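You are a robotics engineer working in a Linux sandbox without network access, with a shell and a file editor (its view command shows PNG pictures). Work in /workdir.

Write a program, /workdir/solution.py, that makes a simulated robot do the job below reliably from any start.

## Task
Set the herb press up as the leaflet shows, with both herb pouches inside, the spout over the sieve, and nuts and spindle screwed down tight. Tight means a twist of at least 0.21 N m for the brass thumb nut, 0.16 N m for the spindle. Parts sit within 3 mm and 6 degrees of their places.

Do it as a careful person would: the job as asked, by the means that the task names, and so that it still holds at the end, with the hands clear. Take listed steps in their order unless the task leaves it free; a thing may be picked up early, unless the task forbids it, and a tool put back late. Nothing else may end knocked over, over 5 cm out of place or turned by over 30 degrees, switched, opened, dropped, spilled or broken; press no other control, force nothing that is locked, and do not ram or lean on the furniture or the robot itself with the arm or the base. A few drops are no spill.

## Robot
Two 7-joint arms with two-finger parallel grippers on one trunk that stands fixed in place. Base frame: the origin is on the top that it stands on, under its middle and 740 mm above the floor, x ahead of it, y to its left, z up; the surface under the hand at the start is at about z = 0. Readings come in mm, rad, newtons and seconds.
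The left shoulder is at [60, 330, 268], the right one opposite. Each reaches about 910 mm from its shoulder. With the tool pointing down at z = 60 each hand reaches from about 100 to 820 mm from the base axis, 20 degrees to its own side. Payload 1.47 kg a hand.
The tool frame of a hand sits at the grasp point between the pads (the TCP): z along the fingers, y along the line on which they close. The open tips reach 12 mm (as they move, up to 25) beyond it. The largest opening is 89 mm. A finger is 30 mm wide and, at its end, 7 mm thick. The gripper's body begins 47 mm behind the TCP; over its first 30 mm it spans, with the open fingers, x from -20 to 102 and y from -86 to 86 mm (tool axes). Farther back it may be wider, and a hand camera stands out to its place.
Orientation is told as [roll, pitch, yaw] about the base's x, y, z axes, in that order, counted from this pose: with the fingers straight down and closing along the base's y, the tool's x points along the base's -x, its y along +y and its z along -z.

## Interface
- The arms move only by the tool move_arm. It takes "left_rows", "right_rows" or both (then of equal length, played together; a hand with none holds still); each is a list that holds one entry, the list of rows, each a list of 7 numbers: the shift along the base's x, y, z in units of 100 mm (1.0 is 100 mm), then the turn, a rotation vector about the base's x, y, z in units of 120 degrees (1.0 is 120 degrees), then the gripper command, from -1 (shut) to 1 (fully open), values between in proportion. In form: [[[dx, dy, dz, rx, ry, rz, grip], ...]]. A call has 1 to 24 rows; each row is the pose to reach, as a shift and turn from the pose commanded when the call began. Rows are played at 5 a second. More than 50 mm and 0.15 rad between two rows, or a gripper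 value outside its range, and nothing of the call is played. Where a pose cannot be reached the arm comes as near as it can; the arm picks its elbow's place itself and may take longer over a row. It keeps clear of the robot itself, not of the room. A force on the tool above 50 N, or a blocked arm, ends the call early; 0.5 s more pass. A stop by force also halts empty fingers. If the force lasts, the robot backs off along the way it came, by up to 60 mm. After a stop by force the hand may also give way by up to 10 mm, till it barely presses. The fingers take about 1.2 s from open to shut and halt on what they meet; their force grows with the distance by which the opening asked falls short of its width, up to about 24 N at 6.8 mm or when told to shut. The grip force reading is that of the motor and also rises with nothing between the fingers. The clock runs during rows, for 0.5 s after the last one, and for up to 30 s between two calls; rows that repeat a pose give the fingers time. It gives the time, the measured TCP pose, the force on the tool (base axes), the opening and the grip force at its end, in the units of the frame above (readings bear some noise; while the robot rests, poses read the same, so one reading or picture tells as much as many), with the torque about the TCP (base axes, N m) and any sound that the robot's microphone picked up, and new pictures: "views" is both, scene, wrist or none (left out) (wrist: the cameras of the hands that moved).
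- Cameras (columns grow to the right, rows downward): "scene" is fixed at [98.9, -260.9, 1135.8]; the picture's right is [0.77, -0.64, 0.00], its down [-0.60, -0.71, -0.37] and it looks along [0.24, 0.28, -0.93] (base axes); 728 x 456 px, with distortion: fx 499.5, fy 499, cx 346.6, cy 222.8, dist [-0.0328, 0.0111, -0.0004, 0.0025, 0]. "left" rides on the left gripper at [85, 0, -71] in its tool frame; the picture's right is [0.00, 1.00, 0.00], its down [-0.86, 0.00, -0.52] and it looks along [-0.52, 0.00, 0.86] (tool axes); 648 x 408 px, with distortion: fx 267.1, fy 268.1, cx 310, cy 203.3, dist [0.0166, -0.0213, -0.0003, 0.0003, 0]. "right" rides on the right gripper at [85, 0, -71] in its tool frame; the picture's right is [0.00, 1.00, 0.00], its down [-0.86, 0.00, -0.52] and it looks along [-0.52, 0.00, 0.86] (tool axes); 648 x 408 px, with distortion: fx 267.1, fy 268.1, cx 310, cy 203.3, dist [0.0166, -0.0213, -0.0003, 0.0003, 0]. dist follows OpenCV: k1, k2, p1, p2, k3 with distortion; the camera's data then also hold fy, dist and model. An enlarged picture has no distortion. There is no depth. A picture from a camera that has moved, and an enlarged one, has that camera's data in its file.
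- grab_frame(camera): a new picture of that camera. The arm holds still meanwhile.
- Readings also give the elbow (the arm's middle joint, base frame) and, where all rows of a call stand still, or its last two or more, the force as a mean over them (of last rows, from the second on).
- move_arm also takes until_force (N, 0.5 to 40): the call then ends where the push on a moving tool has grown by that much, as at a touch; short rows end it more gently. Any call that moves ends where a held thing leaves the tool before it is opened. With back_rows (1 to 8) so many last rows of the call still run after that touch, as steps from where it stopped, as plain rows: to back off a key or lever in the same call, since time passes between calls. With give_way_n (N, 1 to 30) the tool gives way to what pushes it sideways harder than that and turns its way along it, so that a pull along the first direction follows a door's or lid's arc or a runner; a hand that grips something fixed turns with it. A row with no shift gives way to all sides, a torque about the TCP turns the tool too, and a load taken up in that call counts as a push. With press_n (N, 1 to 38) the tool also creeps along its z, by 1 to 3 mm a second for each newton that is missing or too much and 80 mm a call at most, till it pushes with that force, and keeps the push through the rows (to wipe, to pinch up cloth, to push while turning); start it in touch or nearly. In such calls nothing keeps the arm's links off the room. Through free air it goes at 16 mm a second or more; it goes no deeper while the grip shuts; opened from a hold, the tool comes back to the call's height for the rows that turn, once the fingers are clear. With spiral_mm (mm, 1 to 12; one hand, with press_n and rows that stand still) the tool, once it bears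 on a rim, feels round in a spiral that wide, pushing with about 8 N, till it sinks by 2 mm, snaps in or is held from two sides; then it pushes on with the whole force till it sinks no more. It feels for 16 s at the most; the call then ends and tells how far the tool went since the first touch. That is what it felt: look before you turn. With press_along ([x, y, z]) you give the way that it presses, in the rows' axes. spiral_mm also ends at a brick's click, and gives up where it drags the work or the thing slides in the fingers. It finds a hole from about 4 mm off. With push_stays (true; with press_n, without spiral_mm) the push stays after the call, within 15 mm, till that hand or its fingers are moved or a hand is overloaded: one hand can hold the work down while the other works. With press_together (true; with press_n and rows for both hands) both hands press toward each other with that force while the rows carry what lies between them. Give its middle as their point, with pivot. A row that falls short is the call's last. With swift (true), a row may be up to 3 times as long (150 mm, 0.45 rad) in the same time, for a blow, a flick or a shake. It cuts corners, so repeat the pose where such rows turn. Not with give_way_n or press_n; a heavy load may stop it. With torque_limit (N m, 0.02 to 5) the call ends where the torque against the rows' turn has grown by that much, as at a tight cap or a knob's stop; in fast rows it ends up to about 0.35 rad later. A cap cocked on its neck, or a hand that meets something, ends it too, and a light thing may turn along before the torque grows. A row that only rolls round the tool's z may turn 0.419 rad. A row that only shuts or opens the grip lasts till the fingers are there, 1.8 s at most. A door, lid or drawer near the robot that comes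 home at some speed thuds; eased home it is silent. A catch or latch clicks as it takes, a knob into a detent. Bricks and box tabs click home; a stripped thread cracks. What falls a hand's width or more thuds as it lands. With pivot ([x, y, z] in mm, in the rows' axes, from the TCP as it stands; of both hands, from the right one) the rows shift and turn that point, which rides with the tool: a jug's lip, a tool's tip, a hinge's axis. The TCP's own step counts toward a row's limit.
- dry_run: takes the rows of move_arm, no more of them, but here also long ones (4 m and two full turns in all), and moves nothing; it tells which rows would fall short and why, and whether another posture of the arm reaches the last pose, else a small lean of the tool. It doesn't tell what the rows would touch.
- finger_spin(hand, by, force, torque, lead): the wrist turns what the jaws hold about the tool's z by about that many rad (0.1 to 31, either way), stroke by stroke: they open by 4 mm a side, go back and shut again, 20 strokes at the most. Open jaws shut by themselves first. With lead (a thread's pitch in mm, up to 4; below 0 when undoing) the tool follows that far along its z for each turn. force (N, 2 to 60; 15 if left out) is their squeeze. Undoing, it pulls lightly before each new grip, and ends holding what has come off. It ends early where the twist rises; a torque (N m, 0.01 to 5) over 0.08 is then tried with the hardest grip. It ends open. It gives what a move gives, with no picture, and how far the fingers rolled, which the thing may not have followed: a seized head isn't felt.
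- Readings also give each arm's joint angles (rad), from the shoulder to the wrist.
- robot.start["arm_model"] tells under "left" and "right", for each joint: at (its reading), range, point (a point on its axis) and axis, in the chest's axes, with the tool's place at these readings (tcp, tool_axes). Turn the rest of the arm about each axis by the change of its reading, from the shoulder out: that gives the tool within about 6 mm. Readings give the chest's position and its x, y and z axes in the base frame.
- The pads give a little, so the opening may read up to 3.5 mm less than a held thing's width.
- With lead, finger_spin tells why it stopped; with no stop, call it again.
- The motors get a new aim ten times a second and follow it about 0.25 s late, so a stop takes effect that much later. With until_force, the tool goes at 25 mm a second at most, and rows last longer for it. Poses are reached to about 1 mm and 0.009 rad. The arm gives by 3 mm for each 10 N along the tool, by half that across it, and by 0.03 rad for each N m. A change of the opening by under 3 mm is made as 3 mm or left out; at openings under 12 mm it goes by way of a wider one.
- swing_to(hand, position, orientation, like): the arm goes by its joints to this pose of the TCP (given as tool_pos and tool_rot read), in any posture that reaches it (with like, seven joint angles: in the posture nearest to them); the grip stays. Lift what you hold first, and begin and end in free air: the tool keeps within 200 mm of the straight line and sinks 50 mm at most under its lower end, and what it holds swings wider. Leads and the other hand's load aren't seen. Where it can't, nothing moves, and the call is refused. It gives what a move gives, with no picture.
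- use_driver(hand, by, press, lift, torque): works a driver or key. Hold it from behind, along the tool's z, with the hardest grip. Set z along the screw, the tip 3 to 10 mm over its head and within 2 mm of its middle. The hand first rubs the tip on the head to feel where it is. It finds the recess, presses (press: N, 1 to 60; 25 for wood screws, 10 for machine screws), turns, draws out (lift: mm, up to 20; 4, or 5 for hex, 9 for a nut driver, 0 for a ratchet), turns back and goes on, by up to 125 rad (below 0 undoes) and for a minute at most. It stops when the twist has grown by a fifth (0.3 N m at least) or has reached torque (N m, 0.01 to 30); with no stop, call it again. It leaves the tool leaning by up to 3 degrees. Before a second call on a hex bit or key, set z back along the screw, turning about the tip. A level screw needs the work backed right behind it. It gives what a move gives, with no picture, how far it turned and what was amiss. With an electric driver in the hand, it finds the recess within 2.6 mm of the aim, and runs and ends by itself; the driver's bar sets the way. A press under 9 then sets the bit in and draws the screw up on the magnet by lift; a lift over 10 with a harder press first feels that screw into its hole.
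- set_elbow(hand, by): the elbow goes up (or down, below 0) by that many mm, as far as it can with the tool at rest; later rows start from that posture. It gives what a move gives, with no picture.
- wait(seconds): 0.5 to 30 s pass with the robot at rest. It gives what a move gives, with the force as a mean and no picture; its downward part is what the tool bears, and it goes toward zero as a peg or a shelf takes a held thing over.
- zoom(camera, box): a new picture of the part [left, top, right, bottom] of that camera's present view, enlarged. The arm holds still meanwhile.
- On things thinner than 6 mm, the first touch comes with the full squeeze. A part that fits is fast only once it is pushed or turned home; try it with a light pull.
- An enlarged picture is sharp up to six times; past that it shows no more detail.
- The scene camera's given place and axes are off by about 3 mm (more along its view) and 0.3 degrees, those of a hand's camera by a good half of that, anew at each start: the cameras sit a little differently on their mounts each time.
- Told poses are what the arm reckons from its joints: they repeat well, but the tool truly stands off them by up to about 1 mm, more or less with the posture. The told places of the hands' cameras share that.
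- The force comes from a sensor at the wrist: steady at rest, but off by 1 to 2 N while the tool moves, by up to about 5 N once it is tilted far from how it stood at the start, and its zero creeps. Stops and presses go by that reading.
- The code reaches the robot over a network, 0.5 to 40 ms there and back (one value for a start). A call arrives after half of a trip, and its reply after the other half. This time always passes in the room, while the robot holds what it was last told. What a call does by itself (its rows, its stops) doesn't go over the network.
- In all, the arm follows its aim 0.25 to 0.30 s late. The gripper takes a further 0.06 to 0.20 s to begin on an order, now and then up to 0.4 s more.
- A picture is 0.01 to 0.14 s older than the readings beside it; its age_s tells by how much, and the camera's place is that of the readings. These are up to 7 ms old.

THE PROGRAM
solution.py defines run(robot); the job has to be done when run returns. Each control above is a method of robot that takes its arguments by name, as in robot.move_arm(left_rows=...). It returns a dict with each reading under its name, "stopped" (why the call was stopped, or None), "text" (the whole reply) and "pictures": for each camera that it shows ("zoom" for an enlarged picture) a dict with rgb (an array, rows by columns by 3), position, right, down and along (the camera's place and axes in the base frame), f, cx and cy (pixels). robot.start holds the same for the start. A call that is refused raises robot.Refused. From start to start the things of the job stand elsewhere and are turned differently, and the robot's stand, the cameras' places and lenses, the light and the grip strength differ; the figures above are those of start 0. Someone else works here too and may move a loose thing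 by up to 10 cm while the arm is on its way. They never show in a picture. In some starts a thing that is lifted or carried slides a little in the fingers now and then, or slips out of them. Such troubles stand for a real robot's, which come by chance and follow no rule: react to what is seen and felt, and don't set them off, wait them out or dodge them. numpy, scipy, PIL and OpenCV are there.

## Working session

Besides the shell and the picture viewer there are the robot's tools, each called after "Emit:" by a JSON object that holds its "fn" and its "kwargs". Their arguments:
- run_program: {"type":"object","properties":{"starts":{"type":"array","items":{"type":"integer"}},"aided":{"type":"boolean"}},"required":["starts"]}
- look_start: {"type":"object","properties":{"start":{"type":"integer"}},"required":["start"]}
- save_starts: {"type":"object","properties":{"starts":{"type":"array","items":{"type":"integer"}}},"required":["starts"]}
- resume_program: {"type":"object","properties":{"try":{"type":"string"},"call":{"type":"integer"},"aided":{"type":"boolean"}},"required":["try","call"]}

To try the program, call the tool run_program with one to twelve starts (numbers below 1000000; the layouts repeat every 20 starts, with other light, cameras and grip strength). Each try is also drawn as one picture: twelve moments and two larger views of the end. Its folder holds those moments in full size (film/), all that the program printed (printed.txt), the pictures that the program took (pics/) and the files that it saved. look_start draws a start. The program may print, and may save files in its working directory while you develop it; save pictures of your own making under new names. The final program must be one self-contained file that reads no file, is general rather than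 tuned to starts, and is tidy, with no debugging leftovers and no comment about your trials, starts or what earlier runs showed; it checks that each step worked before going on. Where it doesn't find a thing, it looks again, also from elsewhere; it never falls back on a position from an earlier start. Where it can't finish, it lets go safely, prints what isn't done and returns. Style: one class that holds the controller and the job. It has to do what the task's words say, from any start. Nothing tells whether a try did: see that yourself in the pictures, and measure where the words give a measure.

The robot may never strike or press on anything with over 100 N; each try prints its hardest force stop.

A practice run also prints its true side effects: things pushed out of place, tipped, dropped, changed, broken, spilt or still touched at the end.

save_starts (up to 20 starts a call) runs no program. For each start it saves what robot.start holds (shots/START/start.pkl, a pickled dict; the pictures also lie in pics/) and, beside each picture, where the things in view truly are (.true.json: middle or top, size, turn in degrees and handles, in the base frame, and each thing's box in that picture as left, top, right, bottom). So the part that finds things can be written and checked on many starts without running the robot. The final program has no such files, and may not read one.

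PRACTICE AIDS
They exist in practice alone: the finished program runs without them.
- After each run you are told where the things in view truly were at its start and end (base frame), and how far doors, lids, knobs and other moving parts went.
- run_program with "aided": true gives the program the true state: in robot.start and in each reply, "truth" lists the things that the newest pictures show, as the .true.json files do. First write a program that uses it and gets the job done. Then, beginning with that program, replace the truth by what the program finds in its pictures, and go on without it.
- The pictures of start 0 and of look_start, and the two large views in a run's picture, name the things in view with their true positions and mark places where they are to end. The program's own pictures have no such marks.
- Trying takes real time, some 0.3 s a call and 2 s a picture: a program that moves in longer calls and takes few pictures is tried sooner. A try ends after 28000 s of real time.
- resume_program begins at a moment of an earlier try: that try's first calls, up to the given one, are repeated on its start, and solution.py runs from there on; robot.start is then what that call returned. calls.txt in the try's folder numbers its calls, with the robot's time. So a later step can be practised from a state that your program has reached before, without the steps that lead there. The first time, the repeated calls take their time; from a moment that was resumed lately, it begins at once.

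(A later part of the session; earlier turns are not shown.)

Emit:
{"fn": "run_program", "kwargs": {"starts": [86,87,88,89,90,91,92,93,94,95], "aided": true}}

```text
start 86: the program ran to its end; ended at 1933 s after 929 calls; force stops 0; side effects: none; picture: runs/036_start86/film.png
truly, at the start (base frame, mm): white beaker middle [346.0, 281.0, 18.0], turned -79.0 degrees; red sieve middle [208.0, 30.0, 11.0], turned -28.0 degrees; drip pan middle [335.0, 126.0, 12.0], turned 101.0 degrees; drain disc middle [114.0, 172.0, 5.0], turned 49.0 degrees; perforated sleeve middle [346.0, -221.0, 31.0], turned 95.0 degrees; herb pouch middle [422.0, 289.0, 10.0], turned -87.0 degrees; herb pouch middle [510.0, 159.0, 10.0], turned 177.0 degrees; white plunger middle [192.0, -119.0, 18.0], turned 156.0 degrees; green crossbar middle [304.0, -319.0, 8.0], turned -172.0 degrees; brass thumb nut middle [486.0, -245.0, 38.0], turned 90.0 degrees; brass thumb nut middle [485.0, -295.0, 38.0], turned 97.0 degrees; spindle middle [503.0, -8.0, 23.0], turned 162.0 degrees; press frame middle [369.0, -60.0, 95.0], turned -90.0 degrees; press leaflet middle [637.0, -353.0, 133.0], turned -91.0 degrees
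truly, at the end (base frame, mm): white beaker middle [319.0, -60.0, 33.0], turned 75.0 degrees; red sieve middle [319.0, -60.0, 52.0], turned -10.0 degrees; drip pan middle [380.0, -60.0, 78.0], turned -91.0 degrees; perforated sleeve middle [395.0, -61.0, 101.0], turned 110.0 degrees; herb pouch middle [395.0, -59.0, 89.0], turned -133.0 degrees; herb pouch middle [393.0, -60.0, 109.0], turned 114.0 degrees; white plunger middle [395.0, -61.0, 137.0], turned 149.0 degrees; green crossbar middle [397.0, -61.0, 173.0], turned 90.0 degrees; brass thumb nut middle [397.0, -128.0, 195.0], turned -114.0 degrees; brass thumb nut middle [397.0, 8.0, 195.0], turned 51.0 degrees; spindle middle [397.0, -61.0, 218.0], turned -41.0 degrees; press frame middle [369.0, -60.0, 95.0], turned -90.0 degrees; press leaflet middle [639.0, -356.0, 133.0], turned -92.0 degrees
The herb press is set up and screwed down tight. 5174

start 87: the program ran to its end; ended at 1103 s after 654 calls; force stops 0; side effects: none; picture: runs/036_start87/film.png
truly, at the start (base frame, mm): white beaker middle [203.0, -142.0, 18.0], turned -153.0 degrees; red sieve middle [238.0, 287.0, 11.0], turned 172.0 degrees; drip pan middle [416.0, 132.0, 12.0], turned -49.0 degrees; drain disc middle [246.0, 121.0, 5.0], turned -63.0 degrees; perforated sleeve middle [146.0, 106.0, 31.0], turned -143.0 degrees; herb pouch middle [430.0, 284.0, 10.0], turned 173.0 degrees; herb pouch middle [564.0, 188.0, 10.0], turned -152.0 degrees; white plunger middle [177.0, -324.0, 18.0], turned 15.0 degrees; green crossbar middle [343.0, -223.0, 8.0], turned -178.0 degrees; brass thumb nut middle [486.0, -245.0, 38.0], turned 90.0 degrees; brass thumb nut middle [486.0, -295.0, 38.0], turned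 90.0 degrees; spindle middle [588.0, -12.0, 23.0], turned -162.0 degrees; press frame middle [369.0, -60.0, 95.0], turned -90.0 degrees; press leaflet middle [636.0, -346.0, 133.0], turned -92.0 degrees
truly, at the end (base frame, mm): white beaker middle [318.0, -60.0, 33.0], turned 27.0 degrees; red sieve middle [317.0, -60.0, 52.0], turned -168.0 degrees; drip pan middle [380.0, -60.0, 78.0], turned -89.0 degrees; perforated sleeve middle [396.0, -59.0, 101.0], turned 118.0 degrees; herb pouch middle [395.0, -60.0, 89.0], turned 105.0 degrees; herb pouch middle [395.0, -59.0, 109.0], turned -102.0 degrees; white plunger middle [396.0, -59.0, 137.0], turned 63.0 degrees; green crossbar middle [395.0, -61.0, 173.0], turned -90.0 degrees; brass thumb nut middle [396.0, 8.0, 195.0], turned 109.0 degrees; spindle middle [395.0, -61.0, 217.0], turned 58.0 degrees; press frame middle [368.0, -60.0, 95.0], turned -90.0 degrees; press leaflet middle [636.0, -346.0, 133.0], turned -92.0 degrees
The herb press is set up and screwed down tight. 3124

start 88: the program ran to its end; ended at 1103 s after 642 calls; force stops 0; side effects: none; picture: runs/036_start88/film.png
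truly, at the start (base frame, mm): white beaker middle [342.0, 345.0, 18.0], turned 179.0 degrees; red sieve middle [125.0, 175.0, 11.0], turned 34.0 degrees; drip pan middle [323.0, 146.0, 12.0], turned -11.0 degrees; drain disc middle [268.0, 304.0, 5.0], turned 101.0 degrees; perforated sleeve middle [437.0, 159.0, 31.0], turned 156.0 degrees; herb pouch middle [597.0, 79.0, 10.0], turned -118.0 degrees; herb pouch middle [161.0, 82.0, 10.0], turned 5.0 degrees; white plunger middle [86.0, -100.0, 18.0], turned -143.0 degrees; green crossbar middle [326.0, -458.0, 8.0], turned 67.0 degrees; brass thumb nut middle [436.0, -295.0, 38.0], turned 90.0 degrees; brass thumb nut middle [436.0, -345.0, 38.0], turned 90.0 degrees; spindle middle [448.0, -38.0, 23.0], turned 172.0 degrees; press frame middle [319.0, -110.0, 95.0], turned -90.0 degrees; press leaflet middle [585.0, -383.0, 133.0], turned -89.0 degrees
truly, at the end (base frame, mm): white beaker middle [267.0, -110.0, 33.0], turned -41.0 degrees; red sieve middle [266.0, -110.0, 52.0], turned 53.0 degrees; drip pan middle [330.0, -111.0, 78.0], turned -89.0 degrees; drain disc middle [346.0, -111.0, 74.0], turned 62.0 degrees; perforated sleeve middle [346.0, -110.0, 101.0], turned -180.0 degrees; herb pouch middle [347.0, -110.0, 89.0], turned -136.0 degrees; herb pouch middle [345.0, -112.0, 109.0], turned 23.0 degrees; white plunger middle [346.0, -111.0, 137.0], turned 114.0 degrees; green crossbar middle [345.0, -111.0, 173.0], turned 90.0 degrees; brass thumb nut middle [346.0, -178.0, 195.0], turned 63.0 degrees; brass thumb nut middle [346.0, -42.0, 195.0], turned 101.0 degrees; spindle middle [345.0, -111.0, 216.0], turned -73.0 degrees; press leaflet middle [585.0, -383.0, 133.0], turned -89.0 degrees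; press frame middle [318.0, -110.0, 95.0], turned -90.0 degrees
The herb press is set up and screwed down tight. 3126

start 89: the program ran to its end; ended at 1096 s after 653 calls; force stops 0; side effects: none; picture: runs/036_start89/film.png
truly, at the start (base frame, mm): white beaker middle [123.0, 49.0, 18.0], turned -99.0 degrees; red sieve middle [338.0, 365.0, 11.0], turned 60.0 degrees; drip pan middle [286.0, 195.0, 12.0], turned -84.0 degrees; drain disc middle [93.0, 155.0, 5.0], turned -45.0 degrees; perforated sleeve middle [411.0, 141.0, 31.0], turned 137.0 degrees; herb pouch middle [415.0, 28.0, 10.0], turned -36.0 degrees; herb pouch middle [537.0, 134.0, 10.0], turned -94.0 degrees; white plunger middle [101.0, -36.0, 18.0], turned 33.0 degrees; green crossbar middle [233.0, -240.0, 8.0], turned -163.0 degrees; brass thumb nut middle [386.0, -195.0, 38.0], turned 90.0 degrees; brass thumb nut middle [386.0, -245.0, 38.0], turned 90.0 degrees; spindle middle [369.0, -372.0, 23.0], turned -28.0 degrees; press frame middle [269.0, -10.0, 95.0], turned -90.0 degrees; press leaflet middle [536.0, -277.0, 133.0], turned -91.0 degrees
truly, at the end (base frame, mm): white beaker middle [219.0, -10.0, 33.0], turned 101.0 degrees; red sieve middle [219.0, -10.0, 52.0], turned -21.0 degrees; drip pan middle [281.0, -12.0, 78.0], turned -90.0 degrees; perforated sleeve middle [296.0, -11.0, 101.0], turned 142.0 degrees; herb pouch middle [296.0, -11.0, 109.0], turned -145.0 degrees; herb pouch middle [295.0, -12.0, 89.0], turned -49.0 degrees; white plunger middle [296.0, -11.0, 137.0], turned -8.0 degrees; green crossbar middle [297.0, -12.0, 173.0], turned -91.0 degrees; brass thumb nut middle [298.0, 56.0, 195.0], turned -169.0 degrees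; brass thumb nut middle [296.0, -80.0, 195.0], turned -129.0 degrees; spindle middle [297.0, -12.0, 218.0], turned 43.0 degrees; press leaflet middle [536.0, -277.0, 133.0], turned -91.0 degrees; press frame middle [270.0, -11.0, 95.0], turned -91.0 degrees
The herb press is set up and screwed down tight. 3161

start 90: the program ran to its end; ended at 951 s after 555 calls; force stops 0; side effects: press yoke was dropped, not set down; press nut was dropped, not set down; press basket was dropped, not set down; picture: runs/036_start90/film.png
truly, at the start (base frame, mm): white beaker middle [427.0, 262.0, 18.0], turned -105.0 degrees; red sieve middle [123.0, 201.0, 11.0], turned -124.0 degrees; drip pan middle [297.0, 194.0, 12.0], turned -71.0 degrees; drain disc middle [275.0, 359.0, 5.0], turned -38.0 degrees; perforated sleeve middle [425.0, 133.0, 31.0], turned -70.0 degrees; herb pouch middle [523.0, 205.0, 10.0], turned -71.0 degrees; herb pouch middle [616.0, 270.0, 10.0], turned -155.0 degrees; white plunger middle [207.0, -234.0, 18.0], turned -119.0 degrees; green crossbar middle [142.0, 21.0, 8.0], turned 116.0 degrees; brass thumb nut middle [436.0, -195.0, 38.0], turned 90.0 degrees; brass thumb nut middle [436.0, -245.0, 38.0], turned 90.0 degrees; spindle middle [288.0, -380.0, 23.0], turned -137.0 degrees; press leaflet middle [578.0, -250.0, 133.0], turned -93.0 degrees; press frame middle [319.0, -10.0, 95.0], turned -90.0 degrees
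truly, at the end (base frame, mm): white beaker middle [268.0, -10.0, 33.0], turned -144.0 degrees; red sieve middle [267.0, -10.0, 52.0], turned -147.0 degrees; drip pan middle [330.0, -10.0, 78.0], turned -90.0 degrees; perforated sleeve middle [346.0, -10.0, 101.0], turned -123.0 degrees; herb pouch middle [345.0, -11.0, 109.0], turned -102.0 degrees; herb pouch middle [346.0, -8.0, 89.0], turned -138.0 degrees; white plunger middle [346.0, -10.0, 137.0], turned -83.0 degrees; green crossbar middle [346.0, -11.0, 173.0], turned 90.0 degrees; brass thumb nut middle [436.0, -195.0, 38.0], turned 90.0 degrees; brass thumb nut middle [279.0, -74.0, 23.0], turned 12.0 degrees; spindle middle [288.0, -380.0, 23.0], turned -137.0 degrees; press leaflet middle [578.0, -250.0, 133.0], turned -93.0 degrees; stepped side middle [371.0, -639.0, 76.0], turned 0.0 degrees; blue header sign middle [441.0, -635.0, 47.0], turned -90.0 degrees; stepped side middle [301.0, -639.0, 76.0], turned 0.0 degrees; yellow price strip middle [241.0, -635.0, 22.0], turned -90.0 degrees
Not done: nut 1, nut 2, spindle (the right arm finds no clear way) 2561

start 91: the program ran to its end; ended at 1007 s after 511 calls; force stops 0; side effects: none; picture: runs/036_start91/film.png
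truly, at the start (base frame, mm): white beaker middle [444.0, 113.0, 18.0], turned -135.0 degrees; drip pan middle [277.0, 84.0, 12.0], turned -62.0 degrees; drain disc middle [234.0, 235.0, 5.0], turned 12.0 degrees; perforated sleeve middle [570.0, 8.0, 31.0], turned -116.0 degrees; herb pouch middle [469.0, -124.0, 10.0], turned -103.0 degrees; herb pouch middle [334.0, 331.0, 10.0], turned 117.0 degrees; white plunger middle [129.0, -216.0, 18.0], turned -116.0 degrees; green crossbar middle [232.0, -315.0, 8.0], turned -72.0 degrees; brass thumb nut middle [386.0, -295.0, 38.0], turned 90.0 degrees; brass thumb nut middle [386.0, -345.0, 38.0], turned 90.0 degrees; spindle middle [356.0, -431.0, 23.0], turned 13.0 degrees; press frame middle [269.0, -110.0, 95.0], turned -90.0 degrees; press leaflet middle [525.0, -400.0, 133.0], turned -89.0 degrees
truly, at the end (base frame, mm): white beaker middle [217.0, -109.0, 33.0], turned -35.0 degrees; red sieve middle [217.0, -109.0, 52.0], turned 166.0 degrees; drip pan middle [279.0, -110.0, 78.0], turned -91.0 degrees; drain disc middle [295.0, -109.0, 75.0], turned 126.0 degrees; perforated sleeve middle [294.0, -110.0, 101.0], turned -137.0 degrees; herb pouch middle [296.0, -110.0, 109.0], turned -101.0 degrees; herb pouch middle [296.0, -109.0, 89.0], turned 82.0 degrees; white plunger middle [43.0, 237.0, 18.0], turned -62.0 degrees; green crossbar middle [232.0, -315.0, 8.0], turned -72.0 degrees; brass thumb nut middle [386.0, -295.0, 38.0], turned 90.0 degrees; brass thumb nut middle [386.0, -345.0, 38.0], turned 90.0 degrees; spindle middle [356.0, -431.0, 23.0], turned 13.0 degrees; press leaflet middle [525.0, -400.0, 133.0], turned -89.0 degrees; press frame middle [269.0, -110.0, 95.0], turned -90.0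 degrees
Not done: plunger, crossbar, nut 1, nut 2, spindle (no arm reaches into the press) 2767

start 92: the program ran to its end; ended at 1244 s after 744 calls; force stops 1, the hardest at 50 N; side effects: none; picture: runs/036_start92/film.png
truly, at the start (base frame, mm): white beaker middle [674.0, 48.0, 18.0], turned 86.0 degrees; red sieve middle [272.0, 204.0, 11.0], turned -32.0 degrees; drip pan middle [395.0, 99.0, 12.0], turned -83.0 degrees; perforated sleeve middle [524.0, 27.0, 31.0], turned 142.0 degrees; herb pouch middle [353.0, 275.0, 10.0], turned -149.0 degrees; herb pouch middle [612.0, 245.0, 10.0], turned 29.0 degrees; white plunger middle [284.0, -223.0, 18.0], turned -113.0 degrees; green crossbar middle [350.0, -317.0, 8.0], turned 17.0 degrees; brass thumb nut middle [486.0, -245.0, 38.0], turned 90.0 degrees; brass thumb nut middle [486.0, -295.0, 38.0], turned 90.0 degrees; spindle middle [486.0, -350.0, 48.0], turned 90.0 degrees; press frame middle [369.0, -60.0, 95.0], turned -90.0 degrees; press leaflet middle [648.0, -320.0, 133.0], turned -91.0 degrees
truly, at the end (base frame, mm): white beaker middle [319.0, -60.0, 33.0], turned 45.0 degrees; red sieve middle [319.0, -60.0, 52.0], turned -53.0 degrees; drip pan middle [382.0, -62.0, 78.0], turned -92.0 degrees; drain disc middle [397.0, -62.0, 74.0], turned 54.0 degrees; perforated sleeve middle [397.0, -62.0, 101.0], turned 138.0 degrees; herb pouch middle [399.0, -62.0, 89.0], turned -60.0 degrees; herb pouch middle [397.0, -64.0, 109.0], turned -17.0 degrees; white plunger middle [398.0, -62.0, 137.0], turned -101.0 degrees; green crossbar middle [398.0, -62.0, 173.0], turned 89.0 degrees; brass thumb nut middle [396.0, -130.0, 195.0], turned 28.0 degrees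; brass thumb nut middle [399.0, 6.0, 195.0], turned 52.0 degrees; spindle middle [398.0, -62.0, 219.0], turned -7.0 degrees; press frame middle [370.0, -62.0, 95.0], turned -91.0 degrees; press leaflet middle [648.0, -320.0, 133.0], turned -91.0 degrees
The herb press is set up and screwed down tight. 3493

start 93: the program ran to its end; ended at 1140 s after 699 calls; force stops 0; side effects: none; picture: runs/036_start93/film.png
truly, at the start (base frame, mm): white beaker middle [497.0, 112.0, 18.0], turned -66.0 degrees; red sieve middle [77.0, 153.0, 11.0], turned 121.0 degrees; drip pan middle [349.0, 250.0, 12.0], turned -40.0 degrees; drain disc middle [186.0, 443.0, 5.0], turned -142.0 degrees; perforated sleeve middle [513.0, 211.0, 31.0], turned -116.0 degrees; herb pouch middle [501.0, 335.0, 10.0], turned 165.0 degrees; herb pouch middle [441.0, 410.0, 10.0], turned -32.0 degrees; white plunger middle [165.0, 165.0, 18.0], turned -27.0 degrees; green crossbar middle [266.0, -263.0, 8.0], turned 3.0 degrees; brass thumb nut middle [436.0, -145.0, 38.0], turned 90.0 degrees; brass thumb nut middle [436.0, -195.0, 38.0], turned 90.0 degrees; spindle middle [322.0, -147.0, 23.0], turned -9.0 degrees; press frame middle [318.0, 40.0, 95.0], turned -90.0 degrees; press leaflet middle [584.0, -221.0, 133.0], turned -94.0 degrees
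truly, at the end (base frame, mm): white beaker middle [267.0, 41.0, 33.0], turned -129.0 degrees; red sieve middle [267.0, 42.0, 52.0], turned -123.0 degrees; drip pan middle [331.0, 41.0, 78.0], turned -91.0 degrees; perforated sleeve middle [346.0, 41.0, 101.0], turned -104.0 degrees; white plunger middle [346.0, 40.0, 137.0], turned -47.0 degrees; green crossbar middle [347.0, 40.0, 173.0], turned -90.0 degrees; brass thumb nut middle [688.0, 110.0, 15.0], turned -50.0 degrees; brass thumb nut middle [346.0, -28.0, 195.0], turned 81.0 degrees; spindle middle [330.0, -102.0, 16.0], turned -4.0 degrees; press leaflet middle [584.0, -221.0, 133.0], turned -94.0 degrees; press frame middle [318.0, 40.0, 95.0], turned -90.0 degrees
Not done: nut 2, spindle (no arm reaches into the press) 3142

start 94: the program ran to its end; ended at 888 s after 541 calls; force stops 0; side effects: none; picture: runs/036_start94/film.png
truly, at the start (base frame, mm): white beaker middle [255.0, 230.0, 18.0], turned -109.0 degrees; red sieve middle [164.0, -18.0, 11.0], turned 168.0 degrees; drip pan middle [362.0, 171.0, 12.0], turned -10.0 degrees; drain disc middle [486.0, 253.0, 5.0], turned 63.0 degrees; perforated sleeve middle [583.0, -33.0, 31.0], turned -24.0 degrees; herb pouch middle [563.0, 127.0, 10.0], turned -142.0 degrees; herb pouch middle [515.0, 342.0, 10.0], turned -99.0 degrees; white plunger middle [286.0, -255.0, 18.0], turned -1.0 degrees; green crossbar middle [400.0, -320.0, 8.0], turned 100.0 degrees; brass thumb nut middle [486.0, -245.0, 38.0], turned 90.0 degrees; brass thumb nut middle [486.0, -295.0, 38.0], turned 90.0 degrees; spindle middle [483.0, -500.0, 23.0], turned -105.0 degrees; press frame middle [369.0, -60.0, 95.0], turned -90.0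 degrees; press leaflet middle [643.0, -325.0, 133.0], turned -89.0 degrees
truly, at the end (base frame, mm): white beaker middle [318.0, -59.0, 33.0], turned 31.0 degrees; red sieve middle [318.0, -59.0, 52.0], turned 128.0 degrees; drip pan middle [381.0, -59.0, 78.0], turned -91.0 degrees; perforated sleeve middle [397.0, -59.0, 101.0], turned 38.0 degrees; herb pouch middle [397.0, -58.0, 109.0], turned -165.0 degrees; herb pouch middle [398.0, -60.0, 89.0], turned -150.0 degrees; white plunger middle [397.0, -59.0, 137.0], turned 13.0 degrees; green crossbar middle [397.0, -61.0, 173.0], turned 90.0 degrees; brass thumb nut middle [396.0, -128.0, 195.0], turned 163.0 degrees; brass thumb nut middle [396.0, 8.0, 195.0], turned 35.0 degrees; spindle middle [397.0, -61.0, 217.0], turned 59.0 degrees; press frame middle [369.0, -60.0, 95.0], turned -90.0 degrees; press leaflet middle [643.0, -325.0, 133.0], turned -89.0 degrees
The herb press is set up and screwed down tight. 2668

start 95: the program ran to its end; ended at 1169 s after 668 calls; force stops 0; side effects: none; picture: runs/036_start95/film.png
truly, at the start (base frame, mm): white beaker middle [380.0, 74.0, 18.0], turned 63.0 degrees; red sieve middle [577.0, -64.0, 11.0], turned 178.0 degrees; drip pan middle [482.0, 247.0, 12.0], turned 75.0 degrees; drain disc middle [248.0, 286.0, 5.0], turned 83.0 degrees; perforated sleeve middle [502.0, -55.0, 31.0], turned -99.0 degrees; herb pouch middle [449.0, 128.0, 10.0], turned -88.0 degrees; herb pouch middle [275.0, 63.0, 10.0], turned 95.0 degrees; white plunger middle [172.0, -178.0, 18.0], turned -76.0 degrees; green crossbar middle [233.0, -422.0, 8.0], turned 70.0 degrees; brass thumb nut middle [436.0, -295.0, 38.0], turned 90.0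 degrees; brass thumb nut middle [436.0, -345.0, 38.0], turned 90.0 degrees; spindle middle [358.0, -293.0, 23.0], turned 137.0 degrees; press frame middle [319.0, -110.0, 95.0], turned -90.0 degrees; press leaflet middle [599.0, -378.0, 133.0], turned -90.0 degrees
truly, at the end (base frame, mm): white beaker middle [267.0, -111.0, 33.0], turned -136.0 degrees; red sieve middle [267.0, -112.0, 52.0], turned 170.0 degrees; drip pan middle [329.0, -110.0, 78.0], turned -90.0 degrees; drain disc middle [345.0, -111.0, 74.0], turned 22.0 degrees; perforated sleeve middle [346.0, -110.0, 101.0], turned -58.0 degrees; herb pouch middle [347.0, -108.0, 89.0], turned -49.0 degrees; herb pouch middle [346.0, -111.0, 109.0], turned 94.0 degrees; white plunger middle [347.0, -110.0, 137.0], turned 147.0 degrees; green crossbar middle [345.0, -111.0, 173.0], turned 90.0 degrees; brass thumb nut middle [346.0, -178.0, 195.0], turned -116.0 degrees; brass thumb nut middle [346.0, -42.0, 195.0], turned 50.0 degrees; spindle middle [345.0, -111.0, 217.0], turned -3.0 degrees; press leaflet middle [599.0, -378.0, 133.0], turned -90.0 degrees; press frame middle [319.0, -110.0, 95.0], turned -90.0 degrees
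The herb press is set up and screwed down tight. 3363
```

```bash
cd /workdir; cp /tmp/final_033.py solution.py; for s in 86 87 88 89 90 91 92 93 94 95; do echo "== $s"; grep -E "DROP|ERROR|will drop|shove|over 50|above 50" runs/036_start$s/log.txt | cut -c1-190 | head -30; done
```

```text
== 86
0 will drop ['sieve', 'disc', 'crossbar', 'spindle'] []
122 DROP sieve [  5. -14.  18.] [(array([-90., -11.,  62.]), 0)]
122 ERROR sieve test drop
303 DROP disc [20.  9. 20.] [(array([11.,  4., 81.]), 3)]
303 ERROR disc test drop
327 shove disc [408.49 -55.06  79.77] [-12.03  -3.95  -0.  ]
608 DROP crossbar [30. 22.  1.] [(array([81., 22., 14.]), 90)]
608 ERROR crossbar test drop
646 ERROR crossbar it is no longer where it was
750 shove crossbar [476.33 -38.37  13.89] [45.  0.  0.]
816 shove crossbar [483.18 -37.4   13.81] [45.  0.  0.]
849 shove crossbar [483.02 -37.03  13.81] [45.  0.  0.]
884 shove crossbar [482.96 -37.23  13.86] [45.  0.  0.]
930 shove crossbar [491.01 -35.9   13.78] [45.  0.  0.]
976 shove crossbar [491.46 -36.51  13.81] [45.  0.  0.]
1009 ERROR crossbar no arm can bring it to its seat
1021 shove crossbar [493.98 -37.29  13.9 ] [45.  0.  0.]
1067 shove crossbar [497.82 -35.33  13.97] [45.  0.  0.]
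1130 ERROR crossbar the right arm was stopped in row 4 (right hand): the held thing left the tool; the commanded pose is now the measured one
1361 DROP spindle [ 37. -23.   9.] [(array([251., -65.,  46.]), 176)]
1361 ERROR spindle test drop
1919 ERROR spindle the right arm was stopped in row 8 (right hand): the held thing left the tool; the commanded pose is now the measured one
== 87
0 will drop ['disc', 'pouch 1', 'plunger'] ['pouch 2']
222 DROP disc [-33.  -2.  18.] [(array([-23.,  -2.,  87.]), 32)]
222 ERROR disc test drop
432 DROP pouch 1 [23. 27. 19.] [(array([106., 126.,  10.]), 0), (array([167., 247.,  10.]), 0)]
432 ERROR pouch 1 test drop
540 DROP pouch 2 ('way', array([169., 249., 133.])) [(array([-1., -1., 89.]), 0), (array([169., 249.,  10.]), 0)]
540 ERROR pouch 2 test drop
629 ERROR plunger the right arm was stopped in row 3 (right hand): the held thing left the tool; the commanded pose is now the measured one
682 DROP plunger [-26. -27.  19.] [(array([-158., -261.,   18.]), 0)]
682 ERROR plunger test drop
== 88
0 will drop [] ['pan', 'plunger', 'spindle']
216 DROP pan ('way', array([ -9., 317., 156.])) [(array([ 92., 315.,  12.]), 0)]
216 ERROR pan test drop
406 ERROR sleeve it is no longer where it was
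592 DROP plunger ('way', array([-211.,   -3.,  194.])) [(array([-263.,  -37.,   18.]), 0)]
592 ERROR plunger test drop
888 DROP spindle ('way', array([108., 118., 149.])) [(array([103., -61.,  16.]), 76)]
888 ERROR spindle test drop
== 89
0 will drop ['disc', 'pouch 1', 'pouch 2'] ['sleeve']
280 DROP disc [33. 28.  3.] [(array([33., 28., 95.]), 0)]
280 ERROR disc test drop
381 DROP sleeve ('way', array([120., 156., 238.])) [(array([140., 155.,  31.]), 0)]
381 ERROR sleeve test drop
461 DROP pouch 1 [-31.  16.  23.] [(array([-244.,  167.,   10.]), 180), (array([241., 144.,  10.]), 0)]
461 ERROR pouch 1 test drop
660 DROP pouch 2 [37.  5. 12.] [(array([152.,  44.,  10.]), 180), (array([-1., -0., 89.]), 0)]
660 ERROR pouch 2 test drop
1086 ERROR spindle the right arm was stopped in row 14 (right hand): the held thing left the tool; the commanded pose is now the measured one
== 90
0 will drop ['pouch 2', 'nut 1'] ['sleeve', 'pouch 1', 'spindle']
163 ERROR sieve it does not show in the fingers
172 ERROR put down it does not show in the fingers
361 DROP sleeve ('way', array([ 83., 148., 211.])) [(array([-49., 174.,  31.]), 180)]
361 ERROR sleeve test drop
435 DROP pouch 1 ('way', array([269., 279., 129.])) [(array([177., 215.,  10.]), 0), (array([269., 280.,  10.]), 0)]
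435 ERROR pouch 1 test drop
544 DROP pouch 2 [-27.  20.  21.] [(array([-69.,  98.,  19.]), 36), (array([-1.,  1., 89.]), 0)]
544 ERROR pouch 2 test drop
777 ERROR crossbar the right arm was stopped in row 6 (right hand): the held thing left the tool; the commanded pose is now the measured one
866 DROP nut 1 [-28.   4.  13.] [(array([  90., -185.,   38.]), 0), (array([-67., -64.,  23.]), 180)]
866 ERROR nut 1 test drop
918 ERROR nut 1 the right arm finds no clear way
918 ERROR nut 1 the right arm finds no clear way
918 ERROR nut 1 the right arm finds no clear way
918 ERROR nut 1 the right arm finds no clear way
951 ERROR nut 1 the right arm finds no clear way
951 ERROR nut 1 the right arm finds no clear way
951 ERROR nut 1 the right arm finds no clear way
== 91
0 will drop ['pan', 'disc', 'plunger', 'crossbar', 'nut 1', 'nut 2', 'spindle'] ['sleeve']
212 DROP pan [-20. -10.  18.] [(array([-18.,  -5.,  81.]), 3)]
212 ERROR pan test drop
376 DROP disc [ 25. -10.   9.] [(array([23., -9., 87.]), 32)]
376 ERROR disc test drop
535 DROP sleeve ('way', array([  0.,   0., 171.])) [(array([ -1.,   1., 101.]), 0)]
535 ERROR sleeve test drop
710 DROP plunger [-11.  17.  20.] [(array([-253.,  347.,   18.]), 117)]
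710 ERROR plunger test drop
819 shove plunger [ 41.48 236.12  17.87] [31.82 31.82  0.  ]
819 ERROR plunger no arm reaches into the press
850 shove plunger [ 39.91 238.24  22.66] [41.57 17.22  0.  ]
850 ERROR plunger no arm reaches into the press
850 shove plunger [ 41.64 237.95  17.9 ] [41.57 17.22  0.  ]
850 ERROR plunger no arm reaches into the press
902 shove plunger [ 41.8  237.87  18.44] [41.57 17.22  0.  ]
902 ERROR plunger no arm reaches into the press
902 shove plunger [ 41.72 237.84  17.91] [41.57 17.22  0.  ]
902 ERROR plunger no arm reaches into the press
902 shove plunger [ 41.79 237.84  17.91] [41.57 17.22  0.  ]
902 ERROR plunger no arm reaches into the press
902 shove plunger [ 41.75 237.86  17.91] [41.57 17.22  0.  ]
902 ERROR plunger no arm reaches into the press
== 92
0 will drop ['disc', 'pouch 1'] ['pan', 'plunger', 'crossbar', 'spindle']
159 DROP pan ('way', array([ 59., 165., 136.])) [(array([ 74., 154.,  12.]), 0)]
159 ERROR pan test drop
276 DROP disc [20. 21. 17.] [(array([16., 17., 87.]), 33)]
276 ERROR disc test drop
350 ERROR disc the fingers do not get down round it
558 DROP pouch 1 [-1. 30. 19.] [(array([-110.,  112.,   10.]), 0), (array([217., 305.,  10.]), 0)]
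558 ERROR pouch 1 test drop
882 DROP plunger ('way', array([-109., -170.,  206.])) [(array([ -83., -149.,   18.]), 0)]
882 ERROR plunger test drop
956 DROP crossbar ('way', array([ -39., -257.,  146.])) [(array([ -37., -256.,    8.]), 0)]
956 ERROR crossbar test drop
1118 DROP spindle ('way', array([  57., -245.,  173.])) [(array([   1., -224.,   16.]), 76)]
1118 ERROR spindle test drop
1234 ERROR spindle the right arm was stopped in row 13 (right hand): the held thing left the tool; the commanded pose is now the measured one
== 93
0 will drop ['sleeve', 'pouch 1', 'nut 2', 'spindle'] ['pan', 'crossbar']
179 DROP pan ('way', array([ 47., 255., 164.])) [(array([ 41., 245.,  12.]), 0)]
179 ERROR pan test drop
212 ERROR pan it is no longer where it was
356 DROP sleeve [ 13. -20.  14.] [(array([  9., -12., 117.]), 17)]
356 ERROR sleeve test drop
461 DROP pouch 1 [-27. -10.  16.] [(array([-123.,  -98.,   17.]), 27), (array([ 96., 370.,  10.]), 0)]
461 ERROR pouch 1 test drop
480 shove pouch 1 [221.71 -57.98  16.28] [-31.82 -31.82   0.  ]
842 DROP crossbar ('way', array([  25., -283.,  224.])) [(array([-119., -383.,    8.]), 0)]
842 ERROR crossbar test drop
1008 DROP nut 2 [26. 27. 24.] [(array([280., 147.,  15.]), 90), (array([ -1., -68., 195.]), 0), (array([282., 145.,  15.]), 90)]
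1008 ERROR nut 2 test drop
1069 shove nut 2 [686.97 110.84  14.67] [-45.  -0.   0.]
1069 ERROR nut 2 no arm reaches into the press
1075 shove nut 2 [686.92 110.72  14.67] [-45.  -0.   0.]
1075 ERROR nut 2 no arm reaches into the press
1080 shove nut 2 [687.64 110.07  14.67] [-45.  -0.   0.]
1080 ERROR nut 2 no arm reaches into the press
1086 shove nut 2 [687.03 110.66  14.67] [-45.  -0.   0.]
1086 ERROR nut 2 no arm reaches into the press
1099 shove nut 2 [687.34 110.23  14.68] [-45.  -0.   0.]
1099 ERROR nut 2 no arm reaches into the press
1115 shove nut 2 [686.58 111.32  14.67] [-45.  -0.   0.]
1115 ERROR nut 2 no arm reaches into the press
1138 shove nut 2 [687.4  110.13  14.67] [-45.  -0.   0.]
1138 ERROR nut 2 no arm reaches into the press
== 94
0 will drop ['spindle'] ['disc', 'pouch 1']
197 DROP disc ('way', array([ 87., 203., 243.])) [(array([ 84., 205.,   5.]), 0)]
197 ERROR disc test drop
312 DROP pouch 1 ('way', array([123., 399., 179.])) [(array([167., 186.,  10.]), 0), (array([125., 401.,  10.]), 0)]
312 ERROR pouch 1 test drop
692 DROP spindle [-32. -23.  16.] [(array([-275., -158.,   16.]), 76)]
692 ERROR spindle test drop
== 95
0 will drop ['disc', 'crossbar'] ['plunger']
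235 DROP disc [ 32. -11.   4.] [(array([23., -6., 86.]), 32)]
235 ERROR disc test drop
263 ERROR disc no arm can take it
311 ERROR disc no arm can take it
632 DROP plunger ('way', array([-86.,  26., 205.])) [(array([-80., 105.,  27.]), 28)]
632 ERROR plunger test drop
784 DROP crossbar [ 35. -29.  12.] [(array([ 81., -31.,   8.]), 0)]
784 ERROR crossbar test drop
878 shove crossbar [ 426.09 -142.29    7.64] [41.57 17.22  0.  ]
```

```bash
cd /workdir; ls; wc -l src/*.py; grep -n "no arm reaches into the press" src/*.py; grep -n "finds no clear way" src/*.py
```

```text
build.sh
dev
pics
runs
shots
solution.py
src
start0
   156 src/00_head.py
   228 src/10_vision.py
   313 src/12_shapes.py
   176 src/14_steps.py
   342 src/20_arm.py
   177 src/30_survey.py
   188 src/40_sight.py
   522 src/50_job.py
  2102 total
src/50_job.py:323:        require(ways, "no arm reaches into the press")
src/20_arm.py:284:        raise RuntimeError(f"the {hand} arm finds no clear way")
```

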